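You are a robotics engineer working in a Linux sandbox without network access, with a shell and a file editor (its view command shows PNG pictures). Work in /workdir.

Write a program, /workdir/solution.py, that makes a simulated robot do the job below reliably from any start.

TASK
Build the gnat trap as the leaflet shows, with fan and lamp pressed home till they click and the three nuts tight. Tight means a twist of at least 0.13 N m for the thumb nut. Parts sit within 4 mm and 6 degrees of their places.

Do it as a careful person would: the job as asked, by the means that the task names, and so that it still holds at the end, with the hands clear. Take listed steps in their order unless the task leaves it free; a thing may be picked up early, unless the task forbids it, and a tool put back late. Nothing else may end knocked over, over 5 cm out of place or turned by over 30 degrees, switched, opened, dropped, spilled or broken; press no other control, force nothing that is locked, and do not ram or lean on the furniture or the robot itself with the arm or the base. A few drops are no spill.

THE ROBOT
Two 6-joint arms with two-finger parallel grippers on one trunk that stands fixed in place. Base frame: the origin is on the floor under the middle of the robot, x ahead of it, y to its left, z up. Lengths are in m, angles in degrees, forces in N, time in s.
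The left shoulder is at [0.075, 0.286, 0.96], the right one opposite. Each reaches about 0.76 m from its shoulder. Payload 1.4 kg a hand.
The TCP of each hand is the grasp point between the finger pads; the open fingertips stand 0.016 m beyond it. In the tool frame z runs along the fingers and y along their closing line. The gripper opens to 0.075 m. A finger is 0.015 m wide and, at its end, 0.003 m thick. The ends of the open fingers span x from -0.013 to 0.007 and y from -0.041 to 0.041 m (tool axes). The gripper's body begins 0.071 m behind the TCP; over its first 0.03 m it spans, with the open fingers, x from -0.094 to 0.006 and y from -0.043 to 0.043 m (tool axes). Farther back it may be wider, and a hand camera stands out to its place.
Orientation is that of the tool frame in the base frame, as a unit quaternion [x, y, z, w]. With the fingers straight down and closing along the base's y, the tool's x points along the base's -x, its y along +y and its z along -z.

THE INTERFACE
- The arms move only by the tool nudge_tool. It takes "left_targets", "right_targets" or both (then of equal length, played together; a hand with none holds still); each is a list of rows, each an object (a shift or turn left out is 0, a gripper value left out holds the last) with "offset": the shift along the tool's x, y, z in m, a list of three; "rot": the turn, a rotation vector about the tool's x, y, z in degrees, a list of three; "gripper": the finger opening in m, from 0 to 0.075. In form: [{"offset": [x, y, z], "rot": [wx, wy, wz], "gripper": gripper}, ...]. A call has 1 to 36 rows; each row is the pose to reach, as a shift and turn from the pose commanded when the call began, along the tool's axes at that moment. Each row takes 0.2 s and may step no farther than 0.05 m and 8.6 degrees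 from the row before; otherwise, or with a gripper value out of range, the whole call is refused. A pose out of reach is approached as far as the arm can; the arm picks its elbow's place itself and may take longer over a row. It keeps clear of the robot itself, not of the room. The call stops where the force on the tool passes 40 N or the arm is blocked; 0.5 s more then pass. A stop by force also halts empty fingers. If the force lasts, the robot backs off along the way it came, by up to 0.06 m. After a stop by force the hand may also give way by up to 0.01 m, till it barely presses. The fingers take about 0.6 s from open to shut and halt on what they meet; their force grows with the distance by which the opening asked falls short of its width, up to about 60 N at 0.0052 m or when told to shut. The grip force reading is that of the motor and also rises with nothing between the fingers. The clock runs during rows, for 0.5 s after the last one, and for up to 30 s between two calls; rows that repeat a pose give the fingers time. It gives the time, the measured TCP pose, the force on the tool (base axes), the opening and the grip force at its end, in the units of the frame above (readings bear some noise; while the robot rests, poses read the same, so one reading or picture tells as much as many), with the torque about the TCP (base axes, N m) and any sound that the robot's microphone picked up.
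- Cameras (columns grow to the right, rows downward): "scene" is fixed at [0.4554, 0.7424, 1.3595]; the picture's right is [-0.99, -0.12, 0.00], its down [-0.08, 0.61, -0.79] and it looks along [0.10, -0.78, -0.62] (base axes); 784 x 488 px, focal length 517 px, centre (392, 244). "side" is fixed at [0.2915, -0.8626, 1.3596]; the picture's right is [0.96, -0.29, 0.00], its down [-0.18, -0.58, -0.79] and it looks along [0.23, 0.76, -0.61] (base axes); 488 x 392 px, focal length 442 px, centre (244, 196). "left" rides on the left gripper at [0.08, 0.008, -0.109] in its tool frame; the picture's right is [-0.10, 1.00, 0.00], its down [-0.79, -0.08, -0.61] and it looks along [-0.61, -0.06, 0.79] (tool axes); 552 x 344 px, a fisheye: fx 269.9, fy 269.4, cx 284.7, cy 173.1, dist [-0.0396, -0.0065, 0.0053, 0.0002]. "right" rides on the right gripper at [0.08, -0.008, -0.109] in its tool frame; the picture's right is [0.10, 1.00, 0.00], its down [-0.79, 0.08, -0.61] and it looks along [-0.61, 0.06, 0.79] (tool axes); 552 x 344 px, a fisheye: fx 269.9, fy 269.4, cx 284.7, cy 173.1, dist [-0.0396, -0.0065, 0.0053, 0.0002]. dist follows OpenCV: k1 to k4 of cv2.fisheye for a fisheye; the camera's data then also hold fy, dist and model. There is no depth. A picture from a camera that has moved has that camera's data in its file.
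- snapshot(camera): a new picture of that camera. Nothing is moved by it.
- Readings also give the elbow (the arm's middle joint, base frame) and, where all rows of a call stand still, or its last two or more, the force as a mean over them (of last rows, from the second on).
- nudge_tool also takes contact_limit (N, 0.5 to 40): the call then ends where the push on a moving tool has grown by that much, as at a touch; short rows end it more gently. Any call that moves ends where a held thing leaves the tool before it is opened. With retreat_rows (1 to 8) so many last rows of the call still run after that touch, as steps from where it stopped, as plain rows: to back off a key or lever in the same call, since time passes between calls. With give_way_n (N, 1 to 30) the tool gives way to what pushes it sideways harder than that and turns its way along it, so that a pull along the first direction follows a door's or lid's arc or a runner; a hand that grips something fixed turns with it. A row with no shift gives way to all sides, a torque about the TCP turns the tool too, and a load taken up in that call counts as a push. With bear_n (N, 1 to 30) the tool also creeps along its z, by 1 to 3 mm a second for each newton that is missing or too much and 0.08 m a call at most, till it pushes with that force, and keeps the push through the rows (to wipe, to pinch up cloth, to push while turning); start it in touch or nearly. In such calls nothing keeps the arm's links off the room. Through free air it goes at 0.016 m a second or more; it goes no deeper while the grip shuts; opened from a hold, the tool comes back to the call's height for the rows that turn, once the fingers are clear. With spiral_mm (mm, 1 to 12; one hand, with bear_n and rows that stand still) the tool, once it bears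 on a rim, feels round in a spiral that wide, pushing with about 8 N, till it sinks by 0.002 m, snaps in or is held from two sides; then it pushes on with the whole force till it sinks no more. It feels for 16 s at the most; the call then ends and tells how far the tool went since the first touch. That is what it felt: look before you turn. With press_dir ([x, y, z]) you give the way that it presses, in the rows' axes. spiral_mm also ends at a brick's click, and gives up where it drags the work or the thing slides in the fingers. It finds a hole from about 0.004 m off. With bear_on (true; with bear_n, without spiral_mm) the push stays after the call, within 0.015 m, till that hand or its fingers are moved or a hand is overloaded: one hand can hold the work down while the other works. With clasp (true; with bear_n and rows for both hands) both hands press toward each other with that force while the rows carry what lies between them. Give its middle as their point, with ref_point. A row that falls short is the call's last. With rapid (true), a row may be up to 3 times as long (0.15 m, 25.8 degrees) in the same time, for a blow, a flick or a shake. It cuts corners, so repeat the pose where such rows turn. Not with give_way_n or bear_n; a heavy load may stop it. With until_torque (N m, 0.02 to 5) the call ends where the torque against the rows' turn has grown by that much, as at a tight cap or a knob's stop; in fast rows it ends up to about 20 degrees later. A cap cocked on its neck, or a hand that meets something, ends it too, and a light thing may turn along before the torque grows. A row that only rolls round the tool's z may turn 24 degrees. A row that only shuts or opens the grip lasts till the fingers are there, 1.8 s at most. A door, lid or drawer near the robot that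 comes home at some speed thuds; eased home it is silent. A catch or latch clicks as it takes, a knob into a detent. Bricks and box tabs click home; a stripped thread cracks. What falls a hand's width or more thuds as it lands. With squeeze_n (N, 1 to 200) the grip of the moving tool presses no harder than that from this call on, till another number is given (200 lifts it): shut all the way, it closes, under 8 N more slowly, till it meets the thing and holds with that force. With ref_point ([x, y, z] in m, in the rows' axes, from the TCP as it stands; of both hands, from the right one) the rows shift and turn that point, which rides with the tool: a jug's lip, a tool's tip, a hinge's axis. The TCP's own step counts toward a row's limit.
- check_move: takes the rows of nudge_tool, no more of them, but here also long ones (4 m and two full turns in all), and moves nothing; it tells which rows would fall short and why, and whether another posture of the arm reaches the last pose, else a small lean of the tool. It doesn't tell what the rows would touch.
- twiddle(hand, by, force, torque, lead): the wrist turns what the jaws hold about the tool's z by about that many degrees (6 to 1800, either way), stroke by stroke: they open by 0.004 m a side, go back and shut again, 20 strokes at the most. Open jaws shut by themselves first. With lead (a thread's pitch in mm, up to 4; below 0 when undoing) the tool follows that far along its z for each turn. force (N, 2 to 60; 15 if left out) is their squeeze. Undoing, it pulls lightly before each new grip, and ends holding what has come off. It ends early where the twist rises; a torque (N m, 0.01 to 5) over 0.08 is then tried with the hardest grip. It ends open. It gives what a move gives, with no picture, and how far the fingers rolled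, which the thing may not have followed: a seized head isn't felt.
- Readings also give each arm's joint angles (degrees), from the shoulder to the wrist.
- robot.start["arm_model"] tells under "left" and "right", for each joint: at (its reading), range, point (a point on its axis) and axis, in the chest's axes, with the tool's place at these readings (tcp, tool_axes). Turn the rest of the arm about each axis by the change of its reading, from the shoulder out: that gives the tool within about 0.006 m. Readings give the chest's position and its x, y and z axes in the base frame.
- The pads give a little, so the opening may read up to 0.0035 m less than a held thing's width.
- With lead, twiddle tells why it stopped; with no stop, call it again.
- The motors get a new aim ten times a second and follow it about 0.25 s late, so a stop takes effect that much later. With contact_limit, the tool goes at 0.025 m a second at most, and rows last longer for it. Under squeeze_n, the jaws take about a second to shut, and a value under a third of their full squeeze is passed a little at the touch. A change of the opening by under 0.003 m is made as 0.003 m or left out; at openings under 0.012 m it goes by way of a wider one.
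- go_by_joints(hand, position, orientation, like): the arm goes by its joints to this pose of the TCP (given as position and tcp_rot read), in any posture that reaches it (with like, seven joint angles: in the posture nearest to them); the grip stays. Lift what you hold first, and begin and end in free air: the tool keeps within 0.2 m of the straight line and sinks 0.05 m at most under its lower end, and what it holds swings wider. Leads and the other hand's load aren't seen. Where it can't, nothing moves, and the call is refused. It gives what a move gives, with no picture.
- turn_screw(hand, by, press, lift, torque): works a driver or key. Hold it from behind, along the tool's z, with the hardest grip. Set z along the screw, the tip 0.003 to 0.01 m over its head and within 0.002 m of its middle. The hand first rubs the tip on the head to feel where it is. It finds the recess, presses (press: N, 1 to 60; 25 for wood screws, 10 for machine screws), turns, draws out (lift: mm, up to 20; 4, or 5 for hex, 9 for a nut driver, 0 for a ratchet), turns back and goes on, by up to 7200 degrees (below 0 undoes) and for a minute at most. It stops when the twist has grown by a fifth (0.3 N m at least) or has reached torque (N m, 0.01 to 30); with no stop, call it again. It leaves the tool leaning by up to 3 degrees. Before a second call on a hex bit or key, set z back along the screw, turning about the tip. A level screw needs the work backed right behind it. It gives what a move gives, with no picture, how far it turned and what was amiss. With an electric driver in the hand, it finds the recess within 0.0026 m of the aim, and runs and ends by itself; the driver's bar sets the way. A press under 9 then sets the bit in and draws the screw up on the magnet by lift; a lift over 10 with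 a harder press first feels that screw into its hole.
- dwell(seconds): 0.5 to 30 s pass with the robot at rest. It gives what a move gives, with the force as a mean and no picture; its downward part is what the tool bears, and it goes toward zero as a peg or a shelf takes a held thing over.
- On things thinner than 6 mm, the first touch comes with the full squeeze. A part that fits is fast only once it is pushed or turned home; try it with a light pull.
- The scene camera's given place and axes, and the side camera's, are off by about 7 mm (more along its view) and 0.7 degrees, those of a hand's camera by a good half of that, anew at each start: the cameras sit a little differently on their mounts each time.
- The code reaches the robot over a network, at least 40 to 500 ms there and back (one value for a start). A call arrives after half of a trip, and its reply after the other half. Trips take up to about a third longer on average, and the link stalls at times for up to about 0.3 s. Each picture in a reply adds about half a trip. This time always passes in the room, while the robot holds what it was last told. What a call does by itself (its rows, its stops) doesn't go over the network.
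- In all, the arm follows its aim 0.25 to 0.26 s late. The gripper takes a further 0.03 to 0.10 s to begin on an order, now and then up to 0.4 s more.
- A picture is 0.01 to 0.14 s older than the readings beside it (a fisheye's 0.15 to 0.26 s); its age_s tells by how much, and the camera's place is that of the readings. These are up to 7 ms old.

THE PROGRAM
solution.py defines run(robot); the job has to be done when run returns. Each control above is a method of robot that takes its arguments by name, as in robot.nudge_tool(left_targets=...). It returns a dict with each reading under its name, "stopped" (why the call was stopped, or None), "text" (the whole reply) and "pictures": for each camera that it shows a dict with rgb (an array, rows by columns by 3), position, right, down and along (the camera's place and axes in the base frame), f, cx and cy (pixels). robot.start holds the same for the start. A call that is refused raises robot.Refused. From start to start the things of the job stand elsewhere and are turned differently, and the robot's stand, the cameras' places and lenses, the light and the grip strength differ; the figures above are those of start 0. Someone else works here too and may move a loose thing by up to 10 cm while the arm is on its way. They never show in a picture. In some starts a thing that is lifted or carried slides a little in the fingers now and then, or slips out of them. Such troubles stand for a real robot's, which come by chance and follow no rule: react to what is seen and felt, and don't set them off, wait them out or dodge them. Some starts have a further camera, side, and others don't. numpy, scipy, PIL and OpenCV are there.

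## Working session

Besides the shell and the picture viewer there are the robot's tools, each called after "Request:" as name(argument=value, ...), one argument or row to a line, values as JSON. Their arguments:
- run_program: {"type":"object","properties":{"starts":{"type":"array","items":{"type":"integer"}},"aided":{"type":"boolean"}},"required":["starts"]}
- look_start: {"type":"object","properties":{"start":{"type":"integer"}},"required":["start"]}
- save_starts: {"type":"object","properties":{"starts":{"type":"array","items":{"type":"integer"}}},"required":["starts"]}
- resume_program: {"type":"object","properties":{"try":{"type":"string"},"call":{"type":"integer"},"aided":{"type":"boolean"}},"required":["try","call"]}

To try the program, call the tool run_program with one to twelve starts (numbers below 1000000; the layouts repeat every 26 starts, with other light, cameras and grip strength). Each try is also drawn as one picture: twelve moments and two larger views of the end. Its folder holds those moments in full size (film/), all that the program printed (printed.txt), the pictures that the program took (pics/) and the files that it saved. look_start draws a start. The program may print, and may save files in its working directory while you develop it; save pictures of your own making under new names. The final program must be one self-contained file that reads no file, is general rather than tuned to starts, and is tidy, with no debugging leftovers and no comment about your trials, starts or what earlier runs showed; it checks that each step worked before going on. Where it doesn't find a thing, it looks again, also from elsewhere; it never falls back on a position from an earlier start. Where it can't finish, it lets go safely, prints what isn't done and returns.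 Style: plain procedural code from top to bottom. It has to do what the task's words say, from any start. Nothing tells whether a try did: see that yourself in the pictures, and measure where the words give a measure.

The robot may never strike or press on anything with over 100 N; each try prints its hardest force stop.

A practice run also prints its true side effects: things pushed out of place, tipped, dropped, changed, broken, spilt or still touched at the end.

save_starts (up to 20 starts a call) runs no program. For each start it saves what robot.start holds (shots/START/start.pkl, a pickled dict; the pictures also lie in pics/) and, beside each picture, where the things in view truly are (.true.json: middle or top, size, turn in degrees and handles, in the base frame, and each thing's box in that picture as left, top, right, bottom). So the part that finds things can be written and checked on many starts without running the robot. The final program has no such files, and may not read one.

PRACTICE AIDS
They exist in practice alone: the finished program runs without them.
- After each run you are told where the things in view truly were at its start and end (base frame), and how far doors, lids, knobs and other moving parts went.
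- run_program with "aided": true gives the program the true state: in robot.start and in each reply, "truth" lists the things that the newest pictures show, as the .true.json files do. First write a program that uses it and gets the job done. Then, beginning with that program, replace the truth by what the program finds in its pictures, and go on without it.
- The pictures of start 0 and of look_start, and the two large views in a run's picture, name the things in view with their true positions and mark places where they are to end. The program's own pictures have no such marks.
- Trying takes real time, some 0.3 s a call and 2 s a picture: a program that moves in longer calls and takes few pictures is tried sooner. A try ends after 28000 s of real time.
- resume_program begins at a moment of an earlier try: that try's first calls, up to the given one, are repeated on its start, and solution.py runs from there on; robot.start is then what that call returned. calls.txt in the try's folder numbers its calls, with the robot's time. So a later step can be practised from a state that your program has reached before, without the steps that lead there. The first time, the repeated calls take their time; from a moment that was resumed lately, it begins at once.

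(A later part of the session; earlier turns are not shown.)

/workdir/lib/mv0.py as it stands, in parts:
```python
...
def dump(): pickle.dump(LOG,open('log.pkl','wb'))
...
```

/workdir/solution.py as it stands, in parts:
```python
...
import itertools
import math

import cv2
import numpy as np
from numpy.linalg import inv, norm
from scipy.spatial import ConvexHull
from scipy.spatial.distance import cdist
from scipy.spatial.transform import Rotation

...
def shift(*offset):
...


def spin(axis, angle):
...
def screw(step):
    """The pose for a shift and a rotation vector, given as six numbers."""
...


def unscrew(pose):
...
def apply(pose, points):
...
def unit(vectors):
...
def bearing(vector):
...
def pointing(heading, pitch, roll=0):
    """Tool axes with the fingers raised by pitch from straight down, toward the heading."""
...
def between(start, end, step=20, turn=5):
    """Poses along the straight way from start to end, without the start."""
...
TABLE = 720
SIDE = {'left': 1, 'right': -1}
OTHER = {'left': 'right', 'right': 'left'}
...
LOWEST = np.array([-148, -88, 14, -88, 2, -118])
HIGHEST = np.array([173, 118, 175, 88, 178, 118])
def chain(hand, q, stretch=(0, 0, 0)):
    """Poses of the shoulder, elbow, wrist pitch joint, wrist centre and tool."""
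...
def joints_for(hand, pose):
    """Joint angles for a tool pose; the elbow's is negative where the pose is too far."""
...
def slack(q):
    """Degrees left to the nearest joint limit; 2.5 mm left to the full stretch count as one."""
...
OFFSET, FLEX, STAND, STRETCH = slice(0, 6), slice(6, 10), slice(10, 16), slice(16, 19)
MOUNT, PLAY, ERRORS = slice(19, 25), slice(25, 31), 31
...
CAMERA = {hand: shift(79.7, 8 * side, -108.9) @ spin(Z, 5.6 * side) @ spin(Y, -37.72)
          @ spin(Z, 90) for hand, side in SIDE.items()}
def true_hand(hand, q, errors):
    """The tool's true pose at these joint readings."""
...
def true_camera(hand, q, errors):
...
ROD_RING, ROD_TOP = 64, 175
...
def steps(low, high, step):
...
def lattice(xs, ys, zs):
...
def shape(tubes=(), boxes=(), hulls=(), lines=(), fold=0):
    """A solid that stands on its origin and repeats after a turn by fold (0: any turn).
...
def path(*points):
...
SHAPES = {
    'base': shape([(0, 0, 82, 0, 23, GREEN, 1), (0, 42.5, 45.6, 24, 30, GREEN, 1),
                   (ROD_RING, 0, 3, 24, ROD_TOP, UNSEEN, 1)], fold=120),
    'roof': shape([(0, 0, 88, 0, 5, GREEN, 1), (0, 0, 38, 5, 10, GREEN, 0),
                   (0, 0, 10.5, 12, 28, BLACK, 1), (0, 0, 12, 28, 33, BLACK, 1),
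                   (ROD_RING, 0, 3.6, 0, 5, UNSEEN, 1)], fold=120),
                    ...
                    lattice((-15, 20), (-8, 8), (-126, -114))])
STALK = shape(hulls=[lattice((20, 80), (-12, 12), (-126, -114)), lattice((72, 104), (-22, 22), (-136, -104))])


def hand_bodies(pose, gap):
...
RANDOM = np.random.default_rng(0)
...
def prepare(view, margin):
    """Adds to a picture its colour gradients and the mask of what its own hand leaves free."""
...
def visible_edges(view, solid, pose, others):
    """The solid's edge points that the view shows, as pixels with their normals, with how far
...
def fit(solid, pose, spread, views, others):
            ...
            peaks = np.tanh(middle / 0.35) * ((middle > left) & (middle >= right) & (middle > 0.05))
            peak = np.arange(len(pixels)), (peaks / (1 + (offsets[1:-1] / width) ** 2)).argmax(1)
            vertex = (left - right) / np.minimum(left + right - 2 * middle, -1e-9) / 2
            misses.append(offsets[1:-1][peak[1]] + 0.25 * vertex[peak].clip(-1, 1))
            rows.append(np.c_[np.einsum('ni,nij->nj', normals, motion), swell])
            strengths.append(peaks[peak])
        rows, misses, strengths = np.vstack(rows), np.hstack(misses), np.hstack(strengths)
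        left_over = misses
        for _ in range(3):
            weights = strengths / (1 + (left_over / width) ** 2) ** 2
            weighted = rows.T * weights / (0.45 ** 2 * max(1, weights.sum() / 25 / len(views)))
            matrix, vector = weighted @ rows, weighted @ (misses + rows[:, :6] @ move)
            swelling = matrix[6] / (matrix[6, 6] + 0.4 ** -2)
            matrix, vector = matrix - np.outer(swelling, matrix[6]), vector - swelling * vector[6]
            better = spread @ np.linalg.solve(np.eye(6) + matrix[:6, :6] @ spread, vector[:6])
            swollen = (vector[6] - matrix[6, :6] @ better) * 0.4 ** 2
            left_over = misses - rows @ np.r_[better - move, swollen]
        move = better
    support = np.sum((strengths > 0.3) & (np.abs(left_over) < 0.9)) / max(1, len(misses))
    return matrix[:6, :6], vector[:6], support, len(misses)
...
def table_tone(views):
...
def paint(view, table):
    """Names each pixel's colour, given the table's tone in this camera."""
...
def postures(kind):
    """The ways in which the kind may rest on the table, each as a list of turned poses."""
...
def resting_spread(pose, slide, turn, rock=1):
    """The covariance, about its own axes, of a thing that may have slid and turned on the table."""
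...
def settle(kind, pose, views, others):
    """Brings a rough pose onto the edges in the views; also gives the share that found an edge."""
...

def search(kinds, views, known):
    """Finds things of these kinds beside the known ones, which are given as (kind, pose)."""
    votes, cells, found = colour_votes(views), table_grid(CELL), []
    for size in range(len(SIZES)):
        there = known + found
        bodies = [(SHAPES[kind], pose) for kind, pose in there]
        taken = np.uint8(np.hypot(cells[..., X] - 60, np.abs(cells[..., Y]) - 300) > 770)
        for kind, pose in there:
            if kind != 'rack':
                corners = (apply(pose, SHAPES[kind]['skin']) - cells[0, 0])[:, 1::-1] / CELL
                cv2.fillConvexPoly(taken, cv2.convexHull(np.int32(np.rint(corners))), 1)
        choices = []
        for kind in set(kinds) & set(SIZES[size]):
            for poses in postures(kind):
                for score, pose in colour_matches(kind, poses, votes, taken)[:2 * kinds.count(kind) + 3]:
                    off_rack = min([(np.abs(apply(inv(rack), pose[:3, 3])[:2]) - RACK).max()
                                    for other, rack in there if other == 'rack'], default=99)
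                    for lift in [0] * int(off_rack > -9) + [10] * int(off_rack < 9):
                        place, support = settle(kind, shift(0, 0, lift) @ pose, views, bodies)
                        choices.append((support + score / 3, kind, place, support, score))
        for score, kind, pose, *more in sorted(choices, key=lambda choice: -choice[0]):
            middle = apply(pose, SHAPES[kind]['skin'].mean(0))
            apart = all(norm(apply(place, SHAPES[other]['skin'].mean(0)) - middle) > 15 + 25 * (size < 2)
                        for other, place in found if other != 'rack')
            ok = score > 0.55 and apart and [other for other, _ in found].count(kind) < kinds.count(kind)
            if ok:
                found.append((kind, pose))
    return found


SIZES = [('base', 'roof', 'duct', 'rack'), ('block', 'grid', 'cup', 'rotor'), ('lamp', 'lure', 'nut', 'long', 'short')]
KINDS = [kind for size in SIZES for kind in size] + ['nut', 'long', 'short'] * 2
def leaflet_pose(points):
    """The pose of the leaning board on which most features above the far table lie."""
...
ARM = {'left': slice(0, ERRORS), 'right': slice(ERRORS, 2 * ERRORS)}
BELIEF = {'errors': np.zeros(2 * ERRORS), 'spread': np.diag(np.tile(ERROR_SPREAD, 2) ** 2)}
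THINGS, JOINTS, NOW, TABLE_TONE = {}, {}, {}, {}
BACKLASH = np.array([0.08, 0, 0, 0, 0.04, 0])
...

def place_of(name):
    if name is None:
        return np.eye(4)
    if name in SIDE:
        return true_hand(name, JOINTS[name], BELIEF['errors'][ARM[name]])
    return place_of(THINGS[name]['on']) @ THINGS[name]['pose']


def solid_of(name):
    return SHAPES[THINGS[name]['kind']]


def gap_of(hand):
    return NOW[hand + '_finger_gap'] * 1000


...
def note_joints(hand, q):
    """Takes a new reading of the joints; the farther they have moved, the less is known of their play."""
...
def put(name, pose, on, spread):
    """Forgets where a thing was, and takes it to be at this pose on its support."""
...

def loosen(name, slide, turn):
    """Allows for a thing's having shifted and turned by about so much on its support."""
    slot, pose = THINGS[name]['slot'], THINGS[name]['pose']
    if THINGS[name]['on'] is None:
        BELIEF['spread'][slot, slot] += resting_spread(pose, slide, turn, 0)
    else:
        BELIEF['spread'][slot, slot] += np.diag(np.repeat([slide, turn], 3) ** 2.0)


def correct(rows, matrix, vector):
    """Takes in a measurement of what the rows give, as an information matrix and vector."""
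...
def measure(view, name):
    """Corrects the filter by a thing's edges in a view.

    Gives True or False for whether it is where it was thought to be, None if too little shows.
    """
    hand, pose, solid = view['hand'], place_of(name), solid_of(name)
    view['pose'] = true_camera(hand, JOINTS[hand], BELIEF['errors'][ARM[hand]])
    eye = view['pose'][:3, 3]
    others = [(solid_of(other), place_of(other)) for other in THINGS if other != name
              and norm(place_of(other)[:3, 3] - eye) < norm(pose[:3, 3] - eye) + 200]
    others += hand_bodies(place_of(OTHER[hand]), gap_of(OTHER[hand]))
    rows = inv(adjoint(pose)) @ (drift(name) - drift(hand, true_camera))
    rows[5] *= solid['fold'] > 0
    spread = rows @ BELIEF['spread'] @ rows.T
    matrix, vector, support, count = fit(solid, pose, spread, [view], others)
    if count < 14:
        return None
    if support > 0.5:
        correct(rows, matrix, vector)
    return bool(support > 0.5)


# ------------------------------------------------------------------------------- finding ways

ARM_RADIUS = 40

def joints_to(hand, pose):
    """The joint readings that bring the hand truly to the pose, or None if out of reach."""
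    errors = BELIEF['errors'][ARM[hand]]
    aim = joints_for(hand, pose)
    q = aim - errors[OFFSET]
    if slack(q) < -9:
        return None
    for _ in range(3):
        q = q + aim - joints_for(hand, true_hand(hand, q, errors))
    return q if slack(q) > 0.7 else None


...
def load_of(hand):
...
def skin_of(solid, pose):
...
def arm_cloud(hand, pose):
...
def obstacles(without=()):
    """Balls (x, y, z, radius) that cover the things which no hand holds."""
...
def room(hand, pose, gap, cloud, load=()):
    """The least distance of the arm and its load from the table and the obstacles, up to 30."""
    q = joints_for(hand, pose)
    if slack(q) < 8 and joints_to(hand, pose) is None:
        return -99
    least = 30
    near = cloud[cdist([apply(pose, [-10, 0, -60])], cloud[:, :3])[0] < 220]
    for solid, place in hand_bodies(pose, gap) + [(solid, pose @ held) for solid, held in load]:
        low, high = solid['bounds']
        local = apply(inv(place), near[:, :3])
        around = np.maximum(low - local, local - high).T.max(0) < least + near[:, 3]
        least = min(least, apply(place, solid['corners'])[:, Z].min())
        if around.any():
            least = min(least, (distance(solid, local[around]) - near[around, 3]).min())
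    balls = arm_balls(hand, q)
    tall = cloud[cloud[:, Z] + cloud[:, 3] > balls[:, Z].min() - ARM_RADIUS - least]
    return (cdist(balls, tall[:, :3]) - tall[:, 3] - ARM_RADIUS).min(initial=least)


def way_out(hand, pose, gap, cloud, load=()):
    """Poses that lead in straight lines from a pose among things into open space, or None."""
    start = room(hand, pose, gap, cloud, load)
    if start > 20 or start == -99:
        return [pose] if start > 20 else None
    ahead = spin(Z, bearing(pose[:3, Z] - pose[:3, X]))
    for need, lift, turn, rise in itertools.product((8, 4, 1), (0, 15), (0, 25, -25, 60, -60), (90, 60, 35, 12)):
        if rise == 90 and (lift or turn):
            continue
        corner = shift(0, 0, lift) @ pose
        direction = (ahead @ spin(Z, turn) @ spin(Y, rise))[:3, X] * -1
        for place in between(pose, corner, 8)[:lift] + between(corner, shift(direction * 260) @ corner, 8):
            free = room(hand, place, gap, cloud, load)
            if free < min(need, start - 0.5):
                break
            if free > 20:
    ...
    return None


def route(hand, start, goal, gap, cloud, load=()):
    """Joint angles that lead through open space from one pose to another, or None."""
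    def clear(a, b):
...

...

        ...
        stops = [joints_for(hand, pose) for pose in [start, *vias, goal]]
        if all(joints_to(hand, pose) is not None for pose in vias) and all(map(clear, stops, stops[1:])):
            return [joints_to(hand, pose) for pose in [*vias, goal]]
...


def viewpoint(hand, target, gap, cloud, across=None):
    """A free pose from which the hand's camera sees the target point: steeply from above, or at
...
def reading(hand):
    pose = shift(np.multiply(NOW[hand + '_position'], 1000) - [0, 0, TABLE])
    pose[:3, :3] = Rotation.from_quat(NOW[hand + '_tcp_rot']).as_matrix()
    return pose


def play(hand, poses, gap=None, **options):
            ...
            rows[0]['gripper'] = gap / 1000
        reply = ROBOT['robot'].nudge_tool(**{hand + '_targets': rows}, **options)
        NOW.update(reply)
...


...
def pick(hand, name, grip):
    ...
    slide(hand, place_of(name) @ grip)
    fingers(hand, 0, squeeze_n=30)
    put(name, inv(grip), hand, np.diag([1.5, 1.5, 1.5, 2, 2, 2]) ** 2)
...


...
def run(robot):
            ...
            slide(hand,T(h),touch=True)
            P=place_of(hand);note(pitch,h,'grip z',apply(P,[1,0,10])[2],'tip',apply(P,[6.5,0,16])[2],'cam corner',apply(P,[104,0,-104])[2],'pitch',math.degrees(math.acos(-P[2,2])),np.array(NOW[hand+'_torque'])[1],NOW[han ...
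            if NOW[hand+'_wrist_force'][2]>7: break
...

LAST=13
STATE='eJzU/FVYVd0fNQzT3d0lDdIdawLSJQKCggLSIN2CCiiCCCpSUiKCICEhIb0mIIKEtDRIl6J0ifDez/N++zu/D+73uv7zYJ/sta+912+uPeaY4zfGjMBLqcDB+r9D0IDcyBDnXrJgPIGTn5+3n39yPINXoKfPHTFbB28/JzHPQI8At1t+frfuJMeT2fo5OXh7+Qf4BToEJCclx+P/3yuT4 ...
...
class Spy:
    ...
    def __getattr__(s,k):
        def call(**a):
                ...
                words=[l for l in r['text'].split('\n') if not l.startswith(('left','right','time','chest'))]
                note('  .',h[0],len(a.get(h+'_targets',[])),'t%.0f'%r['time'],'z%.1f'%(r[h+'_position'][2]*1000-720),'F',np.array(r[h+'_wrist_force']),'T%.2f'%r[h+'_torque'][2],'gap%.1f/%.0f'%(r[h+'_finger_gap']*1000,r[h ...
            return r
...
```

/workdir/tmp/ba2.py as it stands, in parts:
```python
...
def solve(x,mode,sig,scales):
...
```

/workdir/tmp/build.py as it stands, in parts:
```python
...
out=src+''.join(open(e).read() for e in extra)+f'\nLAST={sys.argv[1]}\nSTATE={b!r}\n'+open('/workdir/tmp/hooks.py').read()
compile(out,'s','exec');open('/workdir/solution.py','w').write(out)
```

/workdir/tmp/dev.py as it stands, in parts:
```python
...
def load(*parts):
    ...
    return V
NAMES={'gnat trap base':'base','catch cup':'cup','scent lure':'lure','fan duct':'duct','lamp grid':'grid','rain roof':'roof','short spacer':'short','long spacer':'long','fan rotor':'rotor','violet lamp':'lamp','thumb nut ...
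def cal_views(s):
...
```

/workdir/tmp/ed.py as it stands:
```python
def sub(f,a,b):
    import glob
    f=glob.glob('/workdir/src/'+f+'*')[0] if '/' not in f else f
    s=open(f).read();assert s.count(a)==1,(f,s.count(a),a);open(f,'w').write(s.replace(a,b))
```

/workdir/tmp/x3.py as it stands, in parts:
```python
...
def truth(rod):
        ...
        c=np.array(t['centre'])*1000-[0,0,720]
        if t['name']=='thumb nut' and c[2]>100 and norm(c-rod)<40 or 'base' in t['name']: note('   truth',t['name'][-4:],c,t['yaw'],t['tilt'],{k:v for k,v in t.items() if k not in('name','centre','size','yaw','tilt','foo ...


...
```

```bash
cd /workdir; mkdir -p old1 && cp src/*.py old1/ && python3 - <<'E'
exec(open('tmp/ed.py').read())
sub('c_',"STALK = shape(hulls=[lattice((20, 80), (-12, 12), (-126, -114)), lattice((72, 104), (-22, 22), (-136, -104))])",
"""STALK = shape(hulls=[lattice((20, 80), (-12, 12), (-126, -114)),
                     np.vstack([lattice([x], (-22, 22), [z]) for x, z in
                                ((72, -104), (90, -101), (104, -122), (90, -138), (72, -136))])])""")
sub('g_','''    """The joint readings that bring the hand truly to the pose, or None if out of reach."""''','''    """The joint readings that bring the hand truly to the pose; they may lie past the limits."""''')
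sub('g_','''    if slack(q) < -9:
        return None
    for _ in range(3):
        q = q + aim - joints_for(hand, true_hand(hand, q, errors))
    return q if slack(q) > 0.7 else None''','''    for _ in range(3):
        if slack(q) > -6:
            q = q + aim - joints_for(hand, true_hand(hand, q, errors))
    return q''')
sub('g_','''    """The least distance of the arm and its load from the table and the obstacles, up to 30."""
    q = joints_for(hand, pose)
    if slack(q) < 8 and joints_to(hand, pose) is None:
        return -99
    least = 30
''','''    """The least distance of the arm and its load from the table, the obstacles and the end of
    its reach, up to 30."""
    q = joints_for(hand, pose)
    least = 30 if slack(q) > 12 else min(30, 6 * slack(joints_to(hand, pose)) - 4)
    if least < -9:
        return least
''')
sub('g_','''    if start > 20 or start == -99:
        return [pose] if start > 20 else None
''','''    if start > 20:
        return [pose]
''')
sub('g_',"if all(joints_to(hand, pose) is not None for pose in vias) and all(map(clear, stops, stops[1:])):","if all(slack(joints_to(hand, pose)) > 3 for pose in vias) and all(map(clear, stops, stops[1:])):")
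sub('e_','''def search(kinds, views, known):
    """Finds things of these kinds beside the known ones, which are given as (kind, pose)."""''','''def search(kinds, views, known, hints):
    """Finds things of these kinds beside the known ones, by their colours and at the hinted poses.
    Known things, hints and finds are each a kind with a pose."""''')
sub('e_',"            if kind != 'rack':\n                corners","            if kind != 'rack' and pose[Z, 3] < 20:\n                corners")
sub('e_','''        choices = []
        for kind in set(kinds) & set(SIZES[size]):
''','''        choices = []
        for kind in sorted(set(kinds) & set(SIZES[size])):
            for pose in [pose for other, pose in hints if other == kind]:
                place, support = settle(kind, pose, views, bodies)
                choices.append((support + 0.15, kind, place))
''')
sub('e_',"choices.append((support + score / 3, kind, place, support, score))","choices.append((support + score / 3, kind, place))")
sub('e_',"for score, kind, pose, *more in sorted","for score, kind, pose in sorted")
sub('e_','''            ok = score > 0.55 and apart and [other for other, _ in found].count(kind) < kinds.count(kind)
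            if ok:
                found.append((kind, pose))''','''            wanted = [other for other, _ in found].count(kind) < kinds.count(kind)
            note('  find', kind, score, pose[:3, 3], pose[Z, Z], 'apart', apart, 'wanted', wanted) if apart and score > 0.5 else 0
            if score > 0.68 and apart and wanted:
                found.append((kind, pose))''')
sub('f_','''def loosen(name, slide, turn):
    """Allows for a thing's having shifted and turned by about so much on its support."""
    slot, pose = THINGS[name]['slot'], THINGS[name]['pose']
    if THINGS[name]['on'] is None:
        BELIEF['spread'][slot, slot] += resting_spread(pose, slide, turn, 0)
    else:
        BELIEF['spread'][slot, slot] += np.diag(np.repeat([slide, turn], 3) ** 2.0)
''','''def looseness(name, slide, turn):
    """The covariance of a thing's having shifted and turned by about so much on its support."""
    if THINGS[name]['on'] is None:
        return resting_spread(THINGS[name]['pose'], slide, turn, 0)
    return np.diag(np.repeat([slide, turn], 3) ** 2.0)


def loosen(name, slide, turn):
    slot = THINGS[name]['slot']
    BELIEF['spread'][slot, slot] += looseness(name, slide, turn)
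''')
sub('f_','''    spread = rows @ BELIEF['spread'] @ rows.T
    matrix, vector, support, count = fit(solid, pose, spread, [view], others)
    if count < 14:
        return None
    if support > 0.5:
        correct(rows, matrix, vector)
    return bool(support > 0.5)''','''    spread = rows @ BELIEF['spread'] @ rows.T
    matrix, vector, support, count = fit(solid, pose, spread, [view], others)
    if count < 14:
        return None
    if support < 0.5 and THINGS[name]['on'] in (None, *SIDE):
        wider = fit(solid, pose, spread + looseness(name, 6, 7), [view], others)
        if wider[2] > max(0.55, support + 0.2) and wider[3] > count / 2:
            loosen(name, 6, 7)
            matrix, vector, support, count = wider
    if support > 0.45:
        correct(rows, matrix, vector)
    return None if 0.3 < support <= 0.45 else bool(support > 0.45)''')
sub('f_',"Gives True or False for whether it is where it was thought to be, None if too little shows.","Gives True or False for whether it is where it was thought to be, None if the view cannot tell.")
E
cat > src/h_move.py <<'E'
# ------------------------------------------------------------------------------- moving and looking

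AIM, ROBOT, CLICKS, GROUND = {}, {}, [], []
LAG = {hand: np.zeros(6) for hand in SIDE}
STIFFNESS = np.array([300, 350, 250, 13, 13, 13])  # of the joints, in N m per radian
PARKED = {hand: shift(240, 450 * side, 280) @ pointing(30 * side, 0) for hand, side in SIDE.items()}


def need(condition, trouble):
    """Gives the condition back, or breaks off the step if it is None or False."""
    if condition is None or condition is False or condition is np.False_:
        raise RuntimeError(trouble)
    return condition


def reading(hand):
    pose = shift(np.multiply(NOW[hand + '_position'], 1000) - [0, 0, TABLE])
    pose[:3, :3] = Rotation.from_quat(NOW[hand + '_tcp_rot']).as_matrix()
    return pose


def play(hand, script, **options):
    """Commands a script of poses, one in 0.2 s, and finger openings. Gives whether all was played."""
    scale, course = 3 if options.get('rapid') else 1, [(AIM[hand], {})]
    for item in script:
        if np.ndim(item):
            course += [(pose, {}) for pose in between(course[-1][0], item, 48 * scale, 8.4 * scale)]
        else:
            course.append((course[-1][0], {'gripper': item / 1000}))
    for first in range(1, len(course), 36):
        part = course[first:first + 36]
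        moves = [unscrew(inv(AIM[hand]) @ pose) for pose, _ in part]
        rows = [dict(grip, offset=(move[:3] / 1000).tolist(), rot=move[3:].tolist())
                for move, (_, grip) in zip(moves, part)]
        reply = ROBOT['robot'].nudge_tool(**{hand + '_targets': rows}, **options)
        NOW.update(reply)
        CLICKS.extend(re.findall('heard:.*(snap|click)', reply['text']))
        note_joints(hand, joints_for(hand, reading(hand)))
        if reply['stopped'] or 'out of reach' in reply:
            AIM[hand] = reading(hand)
            need('left the tool' not in str(reply['stopped']), 'a part slipped out of the fingers')
            return False
        AIM[hand] = part[-1][0]
    return True


def eased(hand, stops, speed=40):
    """Poses for a smooth move through joint angles that comes to rest at each of them."""
    poses = []
    for a, b in zip(stops, stops[1:]):
        for count in itertools.count(1):
            part = [chain(hand, a + (b - a) * share)[-1] for share in smooth_shares(count)]
            moves = np.array([unscrew(inv(p) @ q) for p, q in zip(part, part[1:])])
            if max(norm(moves[:, :3], axis=1).max() / speed, norm(moves[:, 3:], axis=1).max() / 8) < 1:
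                break
        poses += part[1:] + part[-1:]
    return poses


def smooth_shares(count):
    return (1 - np.cos(np.linspace(0, math.pi, count + 1))) / 2


def command(hand, pose, force=0):
    """The pose to command so that the hand truly comes to this one and pushes down with the force."""
    q = joints_to(hand, pose)
    q = q + np.clip(2 * (q - JOINTS[hand]), -BACKLASH, BACKLASH) - LAG[hand]
    q = q.clip(LOWEST + 0.5, HIGHEST - 0.5)
    if force:
        rise = np.array([(chain(hand, q + step)[-1] - chain(hand, q)[-1])[Z, 3] for step in np.eye(6) / 100])
        q = q - np.degrees(force * np.degrees(rise / 10) / STIFFNESS)
    return chain(hand, q.clip(LOWEST + 0.5, HIGHEST - 0.5))[-1]


def slide(hand, *poses, step=8, touch=False):
    """Moves in straight lines through true poses. Unless it may touch, the joints' lag is learnt."""
    way = []
    for a, b in zip((place_of(hand), *poses), poses):
        way += between(a, b, step, step / 3) + [b]
    done = play(hand, [command(hand, pose) for pose in way])
    if not touch:
        need(done, 'the hand met something')
        lag = joints_for(hand, reading(hand)) - joints_for(hand, AIM[hand])
        LAG[hand] += 0.3 * (lag - LAG[hand]).clip(-0.6, 0.6)


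def fingers(hand, gap, **options):
    play(hand, [gap, AIM[hand]], **options)


def all_around(hand, *poses):
    """Obstacles for a hand: the things, and the other arm where it is and at these poses."""
    other = OTHER[hand]
    return np.vstack([obstacles()] + [arm_cloud(other, pose) for pose in (place_of(other), *poses)])


def travel(hand, goal):
    """Takes the hand and its load to a true pose, keeping clear of everything."""
    start, around = place_of(hand), (gap_of(hand), all_around(hand), load_of(hand))
    if norm(unscrew(inv(start) @ goal)) < 8:
        return slide(hand, goal)
    out = way_out(hand, start, *around) or [start, shift(0, 0, max(10, 230 - start[Z, 3])) @ start]
    into = need(way_out(hand, goal, *around), 'no way in for the hand')[::-1]
    stops = need(route(hand, out[-1], into[0], *around), 'no free way for the hand')
    if out[1:]:
        slide(hand, *out[1:], step=10)
    need(play(hand, eased(hand, [joints_for(hand, AIM[hand])] + stops, 30 if load_of(hand) else 40)),
         'the hand met something on its way')
    if into[1:]:
        slide(hand, *into[1:], step=10)


def park(*hands):
    for hand in hands:
        if norm(unscrew(inv(place_of(hand)) @ PARKED[hand])) > 60:
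            travel(hand, PARKED[hand])


def picture(hand, margin=2):
    errors = BELIEF['errors'][ARM[hand]]
    view = dict(ROBOT['robot'].snapshot(camera=hand)['pictures'][hand], hand=hand, q=JOINTS[hand],
                pose=true_camera(hand, JOINTS[hand], errors),
                own=hand_bodies(place_of(hand), gap_of(hand))[:3])
    prepare(view, margin)
    return view


def look(hand, *names):
    """Measures things in a new picture. Gives for each whether it showed where expected."""
    view = picture(hand)
    return {name: measure(view, name) for name in dict.fromkeys(names)}


# Poses of the left hand for a look over the table: x, y, z, heading, pitch and roll.
SURVEY = [(330, 460, 240, 10, 10, 0), (420, 500, 240, -40, 10, 0), (530, 420, 240, 20, 25, 0),
          (560, 220, 240, -25, 30, 0), (450, 250, 240, 45, 10, 0), (450, 90, 250, -10, 20, -20),
          (330, 80, 240, -60, -5, 0), (260, 170, 300, -10, 15, 20), (300, 300, 260, -50, 0, 0)]


def survey_views():
    """Pictures of the table from both hands; from other poses each time."""
    def go(hand, pose):
        poses = eased(hand, [joints_for(hand, AIM[hand]), joints_for(hand, pose)])
        need(play(hand, [75] + poses + poses[-1:]), 'the hand met something above the table')

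    views = []
    for hand in SIDE:
        go(hand, PARKED[hand])
    for hand, side in SIDE.items():
        for stop in SURVEY:
            change = RANDOM.uniform([-25, -30, 0, -12, 0, -5], [0, 30, 20, 12, 6, 5]) * bool(THINGS)
            x, y, z, heading, pitch, roll = stop + change
            go(hand, shift(x, y * side, z) @ pointing(heading * side, pitch, roll * side))
            views.append(picture(hand, 7))
        go(hand, PARKED[hand])
    return views


def survey(*hints):
    """Looks over the table, learns the arms' errors and finds all things that are not yet mounted."""
    mounted = [thing for thing in THINGS.values() if thing['on'] not in (None, *SIDE)]
    known = [(thing['kind'], place_of(name)) for name, thing in THINGS.items() if thing['on']]
    hints += tuple((thing['kind'], thing['pose']) for thing in THINGS.values() if thing['on'] is None)
    views = survey_views()
    errors, spread, points = calibrate(views)
    for hand in SIDE:
        own = [view for view in views if view['hand'] == hand]
        table = table_tone(own)
        for view in own:
            tool = view['pose'] @ inv(CAMERA[hand] @ screw(errors[ARM[hand]][MOUNT]))
            view['own'] = hand_bodies(tool, 75)[:3]
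            prepare(view, 2)
            paint(view, table)
    kinds = list((Counter(KINDS) - Counter(thing['kind'] for thing in mounted)).elements())
    found = [('leaflet', leaflet_pose(points))]
    found += search(kinds, views, found + known, hints)
    base = need(dict(found).get('base'), 'the base is not in sight')
    # The first rod stays the first; to begin with, it is the farthest one.
    ahead = place_of('base')[:3, X] if THINGS else base[:3, 3]
    base[:] = max((base @ spin(Z, angle) for angle in (0, 120, 240)), key=lambda pose: pose[:3, X] @ ahead)
    BELIEF.update(errors=errors, spread=spread)
    THINGS.clear()
    for kind, pose, on in [(*find, None) for find in found] + [(t['kind'], t['pose'], t['on']) for t in mounted]:
        put(f'{kind} {len(THINGS)}' if KINDS.count(kind) > 1 else kind, pose, on,
            SEATED if on else resting_spread(pose, 1, 1))
    GROUND.extend(pose[:2, 3] for _, pose in found[1:])
    note('survey missing', list((Counter(kinds) - Counter(kind for kind, _ in found)).elements()))
E
cat > src/i_hold.py <<'E'
# ------------------------------------------------------------------------------- choosing grips

# For each kind: the width to grip, the height of the grip, and its depth beyond the TCP.
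GRIPS = {'cup': (3, 32, 9), 'duct': (3, 26, 9), 'lure': (25, 17, 10), 'rotor': (16, 17, 11),
         'grid': (26, 18.5, 10), 'lamp': (20, 33, 10), 'short': (16, 34, 6), 'long': (16, 62, 4),
         'roof': (24, 28, 4), 'nut': (22, 8.5, 11)}
SPACERS = ('short', 'long')


def lies(pose):
    return pose[Z, Z] < 0.5


def grips(kind, lying):
    """Tool poses in the thing's frame, each with a cost for its awkwardness, cheapest first."""
    _, height, depth = GRIPS[kind]
    pitches = [*range(-15, 50, 3 if kind == 'cup' else 5), *range(50, 72, 2)]
    found = []
    for pitch in [*range(40, 141, 10), *range(-120, -39, 10)] if lying else pitches:
        for heading in np.arange(0, 120, 7.5) if kind in ('duct', 'roof') else [0]:
            for side in (-39.5, 39.5) if kind in ('cup', 'duct') else [0]:
                ahead = 0.27 * pitch - 7 if side else 0
                found.append((abs(abs(pitch) - 25) / 60, spin(Z, heading) @ shift(ahead, side, height)
                              @ pointing(0, pitch) @ shift(-1, 0, -depth)))
    return sorted(found, key=lambda grip: grip[0])


def gaps(kind):
    """The openings for taking, holding and letting go."""
    width = GRIPS[kind][0]
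    return width + 14, width, max(13, width + 5)


def turned(kind, pose):
    """The poses that look the same as this one."""
    ends = [pose]
    if kind in SPACERS and lies(pose):
        ends.append(pose @ shift(0, 0, SHAPES[kind]['bounds'][1][Z]) @ spin(Y, 180))
    step = {'duct': 120, 'roof': 120, 'cup': 3}.get(kind, 7.5)
    return [end @ spin(Z, angle) for end in ends for angle in np.arange(0, 360, step)]


def cheapest(hand, kind, pose, grip, judge):
    """The three best turns of a pose for a grip, as (cost, pose, what the judge found)."""
    options, best = [], []
    for option in turned(kind, pose):
        tool = option @ grip
        if abs(tool[Z, Y]) < 0.3:
            q = joints_for(hand, tool) - BELIEF['errors'][ARM[hand]][OFFSET]
            strain = (abs(q[4] - 90) + abs(q[5])) / 200 + max(0, 8 - slack(q)) / 8 + 5 * abs(tool[Z, Y])
            options += [(strain, option)] * int(slack(q) > -4)
    for strain, option in sorted(options, key=lambda option: option[0]):
        if best and strain > best[0][0]:
            break
        cost, finding = judge(option @ grip)
        if cost < math.inf:
            best = sorted(best + [(strain + cost, option, finding)], key=lambda option: option[0])
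    return best[:3]


def tightness(least):
    return 7 / (min(least, 8) + 2) - 0.7


def pick_options(hand, kind, pose, grip, cloud):
    def judge(tool):
        least = room(hand, tool, gaps(kind)[0], cloud)
        return tightness(least) if least > 0.8 else math.inf, None

    cloud = np.vstack([cloud, skin_of(SHAPES[kind], pose)])
    return cheapest(hand, kind, pose, grip, judge)


def seat_options(hand, kind, target, grip, cloud, margin=0.8):
    """Turns of a target (pose, height to start from, greatest fall), each with its best fall."""
    pose, entry, greatest = target

    def judge(tool):
        best, least = (math.inf, None), 30
        spare = slack(joints_to(hand, shift(0, 0, entry + 4) @ tool))
        if spare < 2 + margin:
            return best
        for height in sorted({*steps(0, entry + 4, 12), *steps(0, greatest, 4)}, reverse=True):
            least = min(least, *[room(hand, shift(0, 0, height) @ tool, gap, cloud) for gap in gaps(kind)[1:]])
            if least < margin:
                break
            if height <= greatest:
                best = min(best, (tightness(least) + 2.5 * height / max(1, greatest), height))
        return best[0] + max(0, 8 - spare) / 8, best[1]

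    return cheapest(hand, kind, pose, grip, judge)


def lift_off(kind):
    """How far a thing is first lifted straight up; the long spacers stand on pegs."""
    return shift(0, 0, 25 if kind == 'long' else 6)


def can_pick(hand, kind, pose, grip, cloud):
    solid = SHAPES[kind]
    return (way_out(hand, pose @ grip, gaps(kind)[0], np.vstack([cloud, skin_of(solid, pose)]))
            and way_out(hand, lift_off(kind) @ pose @ grip, gaps(kind)[1], cloud, [(solid, inv(grip))]))


def can_seat(hand, kind, pose, entry, fall, grip, cloud):
    solid = SHAPES[kind]
    return (way_out(hand, shift(0, 0, entry + 4) @ pose @ grip, gaps(kind)[1], cloud, [(solid, inv(grip))])
            and way_out(hand, shift(0, 0, fall) @ pose @ grip, gaps(kind)[2], cloud))


def plan(kind, pose, target, cloud):
    """The cost, hand, turned pose and grip that best bring a thing to a target, or None."""
    choices = []
    for awkward, grip in grips(kind, lies(pose)):
        if len(choices) > 5 and awkward + 0.3 > min(choice[0] for choice in choices):
            break
        for hand in SIDE:
            picks = pick_options(hand, kind, pose, grip, cloud)
            seats = picks and seat_options(hand, kind, target, grip, cloud)
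            choices += [(awkward + a + b, hand, start, grip, end, fall)
                        for a, start, _ in picks for b, end, fall in seats]
    for cost, hand, start, grip, end, fall in sorted(choices, key=lambda choice: choice[0])[:25]:
        if can_pick(hand, kind, start, grip, cloud) and can_seat(hand, kind, end, target[1], fall, grip, cloud):
            return cost, hand, start, grip
    return None


def aim_for(hand, name, target):
    """The best turn of a target for the thing as it is held, and its fall; or None."""
    kind, grip, cloud = THINGS[name]['kind'], inv(THINGS[name]['pose']), obstacles()
    for _, end, fall in seat_options(hand, kind, target, grip, cloud, -1):
        if can_seat(hand, kind, end, target[1], fall, grip, cloud):
            return end, fall
    return None


def free_places(name, count):
    """Targets for putting a thing down on the bare table, between the places where things stood."""
    kind, cloud = THINGS[name]['kind'], obstacles([name])
    ways, found = postures(kind), []
    for _ in range(20 * count):
        spot = RANDOM.dirichlet([0.6] * 3) @ RANDOM.choice(GROUND, 3)
        pose = shift(spot, 0) @ spin(Z, RANDOM.uniform(0, 360)) @ ways[RANDOM.integers(len(ways))][0]
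        steady = lies(pose) or kind not in ('lamp', 'long')
        footprint = apply(pose, SHAPES[kind]['corners'])[::3, :2]
        if steady and len(found) < count and cdist([*footprint, spot], cloud[:, :2]).min() > 20:
            found.append((pose, 12, 0))
    return found


def swing_for(foot, cloud):
    """The hand, the grip and the first and last heading that turn a nut the farthest in one stroke."""
    swings = []
    for hand, pitch in itertools.product(SIDE, range(20, 56, 5)):
        grip, run = shift(0, 0, GRIPS['nut'][1]) @ pointing(0, pitch) @ shift(-1, 0, -GRIPS['nut'][2]), []
        for heading in range(-175, 180, 5):
            tool = foot @ spin(Z, heading) @ grip
            free = slack(joints_to(hand, tool)) > 3 and room(hand, tool, NUT_GAP, cloud) > 2
            run = run + [heading] if free else []
            if len(run) > 4:
                reach, mean = min(100, run[-1] - run[0]) / 2, np.mean(run)
                swings.append((min(len(run), 25) - abs(pitch - 35) / 15, hand, grip, mean + reach, mean - reach))
    for _, hand, grip, first, last in sorted(swings, key=lambda swing: -swing[0]):
        if all(way_out(hand, foot @ spin(Z, heading) @ grip, NUT_GAP, cloud) for heading in (first, last)):
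            return hand, grip, first, last
    return None
E
cat > src/j_task.py <<'E'
# ------------------------------------------------------------------------------- handling parts

NUT_GAP, NUT_SEAT, NUT_START = 30, 167, 173


def middle(name):
    return apply(place_of(name), np.mean(solid_of(name)['bounds'], 0))


def loose(kind):
    return [name for name, thing in THINGS.items() if thing['kind'] == kind and thing['on'] is None]


def neighbours(point, reach):
    """The things on the table round a point, nearest first."""
    away = {name: norm(middle(name) - point) for name, thing in THINGS.items()
            if thing['on'] is None and name != 'leaflet'}
    return sorted([name for name in away if away[name] < reach], key=away.get)


def holds(hand, kind):
    return max(1.5, GRIPS[kind][0] - 5) < gap_of(hand) < GRIPS[kind][0] + 5


def pick(hand, name, start, grip):
    """Takes a thing, given as one of its turned poses and a grip on that."""
    kind = THINGS[name]['kind']
    if kind in SPACERS:
        put(name, start, None, resting_spread(start, 1, 1))
    grip = inv(place_of(name)) @ start @ grip
    fingers(hand, gaps(kind)[0])
    overhead = viewpoint(hand, middle(name), gap_of(hand), all_around(hand))
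    if overhead is not None:
        travel(hand, overhead)
        loosen(name, 2, 2)
        need(look(hand, name)[name] is not False, f'the {kind} is not where it was')
    way = need(way_out(hand, place_of(name) @ grip, gap_of(hand), obstacles()), f'no way to the {kind}')
    travel(hand, way[-1])
    loosen(name, 1, 1)
    need(look(hand, name)[name] is not False, f'the {kind} is not where it was')
    slide(hand, *[place_of(name) @ grip @ inv(way[0]) @ pose for pose in way[-2::-1]])
    look(hand, name)
    slide(hand, place_of(name) @ grip)
    fingers(hand, 0, squeeze_n=30)
    need(holds(hand, kind), f'the fingers missed the {kind}')
    put(name, inv(grip), hand, np.diag([1.5, 1.5, 1.5, 2, 2, 2]) ** 2)
    slide(hand, lift_off(kind) @ place_of(hand))
    look(hand, name)


def carry(hand, name, target):
    """Brings a held thing near a target and sees how it lies in the fingers. Gives what aim_for does."""
    end, _ = need(aim_for(hand, name, target), 'the grip does not suit the place')
    tool = shift(0, 0, target[1] + 4) @ end @ inv(THINGS[name]['pose'])
    travel(hand, need(way_out(hand, tool, gap_of(hand), obstacles(), load_of(hand)), 'no way to the place')[-1])
    need(holds(hand, THINGS[name]['kind']), 'a part slipped out of the fingers')
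    loosen(name, 2, 3)
    look(hand, name, *neighbours(target[0][:3, 3], 120)[:2])
    return need(aim_for(hand, name, target), 'the grip does not suit the place')


def put_down(hand, name, target):
    end, _ = carry(hand, name, target)
    tool = end @ inv(THINGS[name]['pose'])
    travel(hand, shift(0, 0, target[1] + 4) @ tool)
    slide(hand, shift(0, 0, -2) @ tool, step=3, touch=True)
    fingers(hand, gaps(THINGS[name]['kind'])[2])
    put(name, end, None, resting_spread(end, 3, 4))
    look(hand, name)
    park(hand)


def watch(hand, point, *poses):
    """Sets the other hand's camera to see a point from the side of this hand's view, if it can."""
    other = OTHER[hand]
    sight = unit((point - (poses[0] @ CAMERA[hand])[:3, 3]) * [1, 1, 0])
    post = viewpoint(other, point, 75, all_around(other, *poses), sight)
    if post is None:
        return [hand]
    fingers(other, 75)
    travel(other, post)
    return [other, hand]


def insert(hand, name, onto, seat, entry, greatest):
    """Lines a held part up over its seat with both cameras, lowers it and lets it go."""
    def tool(height):
        return place_of(onto) @ shift(0, 0, height) @ seat @ inv(THINGS[name]['pose'])

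    def off():
        return unscrew(inv(place_of(onto) @ seat) @ place_of(name))

    def sink(height, aside):
        slide(hand, aside @ tool(height or -2.5), step=3 if height > entry - 20 else 6, touch=True)
        note('down', height, off() - [0, 0, height, 0, 0, 0])
        return off()[Z] < (height + 4.5 if height else 3)

    kind = THINGS[name]['kind']
    loosen('base', 1, 0.5)
    end, fall = carry(hand, name, (place_of(onto) @ seat, entry, greatest))
    seat = inv(place_of(onto)) @ end
    eyes = watch(hand, apply(end, [0, 0, entry]), tool(entry), tool(fall))
    need(look(eyes[0], 'base', onto, name)['base'] is not False, 'the base is not where it was')
    travel(hand, tool(entry + 4))
    for attempt in range(8):
        for _ in range(3):
            loosen(name, 0.5, 0.5)
            for eye in eyes:
                look(eye, 'base', onto, name)
            miss = off() - [0, 0, entry, 0, 0, 0]
            note('miss', miss)
            slide(hand, tool(entry))
            if norm(miss[:2]) < 1.2 and abs(miss[Z]) < 3:
                break
        aside = spin(Z, 137 * attempt) @ shift(0.5 * math.sqrt(attempt // 2 * 2), 0, 0) @ spin(Z, -137 * attempt)
        heights = [entry - depth for depth in (12, 22, 45, 70, 100) if entry - depth > fall + 4] + [fall]
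        if all(sink(height, aside) for height in heights):
            break
        slide(hand, tool(entry + 1), step=5)
        loosen(name, 0.7, 2)
        loosen('base', 1, 0.5)
    else:
        need(False, f'the {kind} does not go in')
    if kind == 'nut':
        start_thread(hand, name)
    fingers(hand, gaps(kind)[2])
    put(name, seat, onto, np.diag([1.5, 1.5, 2, 2, 2, 1]) ** 2)
    loosen('base', 1, 0.5)
    seen = False
    try:
        travel(hand, way_out(hand, place_of(hand), gap_of(hand), obstacles())[-1])
        seen = any([look(eye, 'base', name)[name] for eye in eyes])
    finally:
        put(name, place_of(name), None, SEATED)
    note('seen', seen, off())
    park(*eyes[::-1])
    need(seen, f'the {kind} does not show at its seat')


def start_thread(hand, name):
    """Turns a held nut onto its rod, as far as the arm has room."""
    cloud, nut, poses = obstacles(), place_of(name), []
    for angle in range(0, -61, -5):
        tool = shift(nut[:3, 3]) @ spin(Z, angle) @ shift(-nut[:3, 3]) @ place_of(hand)
        if poses and room(hand, shift(0, 0, 2) @ tool, NUT_GAP, cloud) < 2:
            break
        poses.append(tool)
    note('thread', 5 * len(poses) - 5)
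    play(hand, [command(hand, pose, 3) for pose in poses] + [command(hand, poses[-1])] * 2)


def bring_nearer(kind, target):
    """Puts a part down where, and as, a hand can take it to the target."""
    for name in loose(kind):
        cloud, ways = obstacles([name]), []
        for place in free_places(name, 60):
            second = len(ways) < 3 and plan(kind, place[0], target, cloud)
            first = second and plan(kind, place_of(name), place, cloud)
            if first:
                ways.append((first[0] + second[0], first[1:], place))
        if ways:
            _, (hand, start, grip), place = min(ways, key=lambda way: way[0])
            note('plan relay', name, hand, place[0][:3, 3], len(ways))
            pick(hand, name, start, grip)
            return put_down(hand, name, place)
    need(False, f'no hand can take the {kind}')


def mount(kind, onto, seat, entry, greatest):
    """Brings a part of this kind to its seat, till it is seen to sit there."""
    for _ in range(6):
        target, plans = (place_of(onto) @ seat, entry, greatest), []
        need(bool(loose(kind)), f'no {kind} is in sight')
        for name in loose(kind):
            off = inv(target[0]) @ place_of(name)
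            if norm(off[:3, 3]) < 4 and off[Z, Z] > 0.996:
                return put(name, seat @ spin(Z, bearing(off[:3, X])), onto, SEATED)
        for name in loose(kind):
            found = plan(kind, place_of(name), target, obstacles([name]))
            plans += [(*found, name)] if found else []
        if plans:
            cost, hand, start, grip, name = min(plans, key=lambda found: found[0])
            note('plan', name, hand, round(math.degrees(math.acos(-grip[Z, Z]))), round(cost, 1))
            pick(hand, name, start, grip)
            insert(hand, name, onto, seat, entry, greatest)
        else:
            bring_nearer(kind, target)
    need(False, f'the {kind} does not stay at its seat')


def press_home(name):
    """Presses on a part's top with shut fingertips, harder and harder, till it clicks."""
    def tool(height):
        return shift(apply(place_of(name), [0, 0, solid_of(name)['bounds'][1][Z] + height])) @ lean

    cloud, choices = obstacles(), []
    for hand, pitch, heading in itertools.product(SIDE, range(0, 61, 5), range(-120, 121, 10)):
        lean = pointing(heading, pitch) @ shift(-5.5, 0, -16)
        q = joints_to(hand, tool(0))
        if slack(q) > 4 and slack(joints_to(hand, tool(20))) > 3:
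            choices.append((pitch / 20 + abs(q[4] - 90) / 15 + abs(q[5]) / 60 + max(0, 10 - slack(q)) / 3, hand, lean))
    for cost, hand, lean in sorted(choices, key=lambda choice: choice[0]):
        if room(hand, tool(6), 0, cloud) > 3 and way_out(hand, tool(8), 0, cloud):
            break
    else:
        need(False, f'no hand can press on the {name}')
    note('plan press', name, hand, round(math.degrees(math.acos(-lean[Z, Z]))), round(cost, 1))
    fingers(hand, 0, squeeze_n=30)
    eyes = watch(hand, tool(0)[:3, 3], tool(0), tool(40))
    travel(hand, tool(8))
    loosen('base', 1, 0.5)
    for eye in eyes:
        look(eye, 'base', THINGS[name]['on'], name)
    slide(hand, tool(5))
    slide(hand, tool(0), step=2, touch=True)
    before = len(CLICKS)
    for force in (6, 12, 17, 22, 26, 30, 33, 36):
        free = play(hand, between(AIM[hand], command(hand, tool(0), force), 3, 1) + [command(hand, tool(0), force)] * 2)
        note('press', force, unscrew(inv(tool(0)) @ place_of(hand)))
        if CLICKS[before:] or not free:
            break
    play(hand, between(AIM[hand], command(hand, tool(0)), 6, 2))
    slide(hand, tool(10), touch=True)
    loosen('base', 1, 0.5)
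    look(eyes[0], 'base', name)
    park(*eyes[::-1])
    need(bool(CLICKS[before:]), f'the {name} did not click')


def tighten(rod):
    """Runs the nut on a rod down in strokes and tightens it till the twist is well past the mark."""
    def foot():
        return shift(place_of(name)[:3, 3])

    def arc(start, end, count, force=0):
        return [command(hand, foot() @ spin(Z, start + (end - start) * share) @ grip, force)
                for share in [*smooth_shares(count)[1:], 1]]

    name = min((name for name in THINGS if THINGS[name]['kind'] == 'nut'),
               key=lambda name: norm(place_of(name) - place_of('base') @ on_rod(rod, NUT_START), axis=0)[3])
    nut = THINGS[name]
    hand, grip, first, last = need(swing_for(place_of('base') @ on_rod(rod, NUT_SEAT + 3) @ inv(spin(Z, 120 * rod + bearing(place_of('base')[:3, X]))), obstacles([name])), 'no hand can turn the nut')
    note('plan turn', name, hand, round(math.degrees(math.acos(-grip[Z, Z]))), first, last)
    span, rows = first - last, math.ceil((first - last) / 11)
    fingers(hand, NUT_GAP)
    eyes = watch(hand, middle(name), *[foot() @ spin(Z, heading) @ grip for heading in steps(last, first, 25)])
    travel(hand, shift(0, 0, 12) @ foot() @ spin(Z, last) @ grip)
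    for eye in eyes:
        look(eye, 'base', 'roof', name)
    slide(hand, foot() @ spin(Z, last) @ grip, step=4)
    heading, twists, turned_by, firm = last, [], 0, 0
    for stroke in range(70):
        near = nut['pose'][Z, 3] - span / 360 < NUT_SEAT + 0.2 or twists[-1:] > [0.14]
        play(hand, [NUT_GAP] + arc(heading, first, rows - 1), rapid=True) if near or stroke % 4 == 0 else None
        if near or stroke % 4 == 0:
            heading = first
            loosen('base', 1, 0.5)
            loosen(name, 0.1, 0.1)
            for eye in eyes:
                look(eye, 'base', 'roof', name)
            slide(hand, foot() @ spin(Z, first) @ grip)
            note('nut z', nut['pose'][Z, 3], turned_by)
        back = [NUT_GAP] + arc(heading, first, rows - 1) if heading != first else []
        if near:
            fingers(hand, 0, squeeze_n=200)
            for heading in steps(last, first, 15)[-2::-1]:
                play(hand, arc(heading + 15, heading, 4, 4) + arc(heading, heading, 1, 4))
                twist = NOW[hand + '_torque'][Z]
                firm = firm + 1 if twist > np.median(twists or [0.04]) + 0.17 else 0
                note('twist', heading, twist, firm)
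                if firm == 2:
                    break
        else:
            play(hand, back + [0] + arc(first, last, rows) + arc(last, last, 1), rapid=True, squeeze_n=35)
            heading = last
            twists.append(NOW[hand + '_torque'][Z])
        need(holds(hand, 'nut'), 'the fingers missed the nut')
        turned_by += first - heading
        nut['pose'][Z, 3] = max(NUT_SEAT, nut['pose'][Z, 3] - (first - heading) / 360)
        if firm == 2:
            break
    play(hand, arc(heading, heading, 1) + [NUT_GAP])
    park(*eyes[::-1])
    need(firm == 2, 'the nut does not get tight')
E
cat > src/k_run.py <<'E'
# ------------------------------------------------------------------------------- the job

def on_rod(number, height):
    return spin(Z, 120 * number) @ shift(ROD_RING, 0, height)


# The leaflet's steps. To mount a part: its kind, what it goes on, its seat there, the height
# over the seat at which it is lined up, and the height from which it may be let slide.
STEPS = [('the cup', mount, 'cup', 'base', shift(0, 0, 24), 9, 3),
         ('the lure', mount, 'lure', 'cup', shift(0, 0, 4), 10, 3),
         *[('a short spacer', mount, 'short', 'base', on_rod(rod, 24), 154, 45) for rod in range(3)],
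         ('the duct', mount, 'duct', 'base', shift(0, 0, 68), 110, 40),
         ('the fan', mount, 'rotor', 'duct', shift(0, 0, 12), 12, 0),
         ("the fan's click", press_home, 'rotor'),
         ('the grid', mount, 'grid', 'duct', shift(0, 0, 28), 10, 0),
         ('the lamp', mount, 'lamp', 'grid', shift(0, 0, 11), 16, 0),
         ("the lamp's click", press_home, 'lamp'),
         *[('a long spacer', mount, 'long', 'base', on_rod(rod, 74), 104, 30) for rod in range(3)],
         ('the roof', mount, 'roof', 'base', shift(0, 0, 162), 16, 0),
         *[step for rod in range(3) for step in (('a nut', mount, 'nut', 'base', on_rod(rod, NUT_START), 5, 0),
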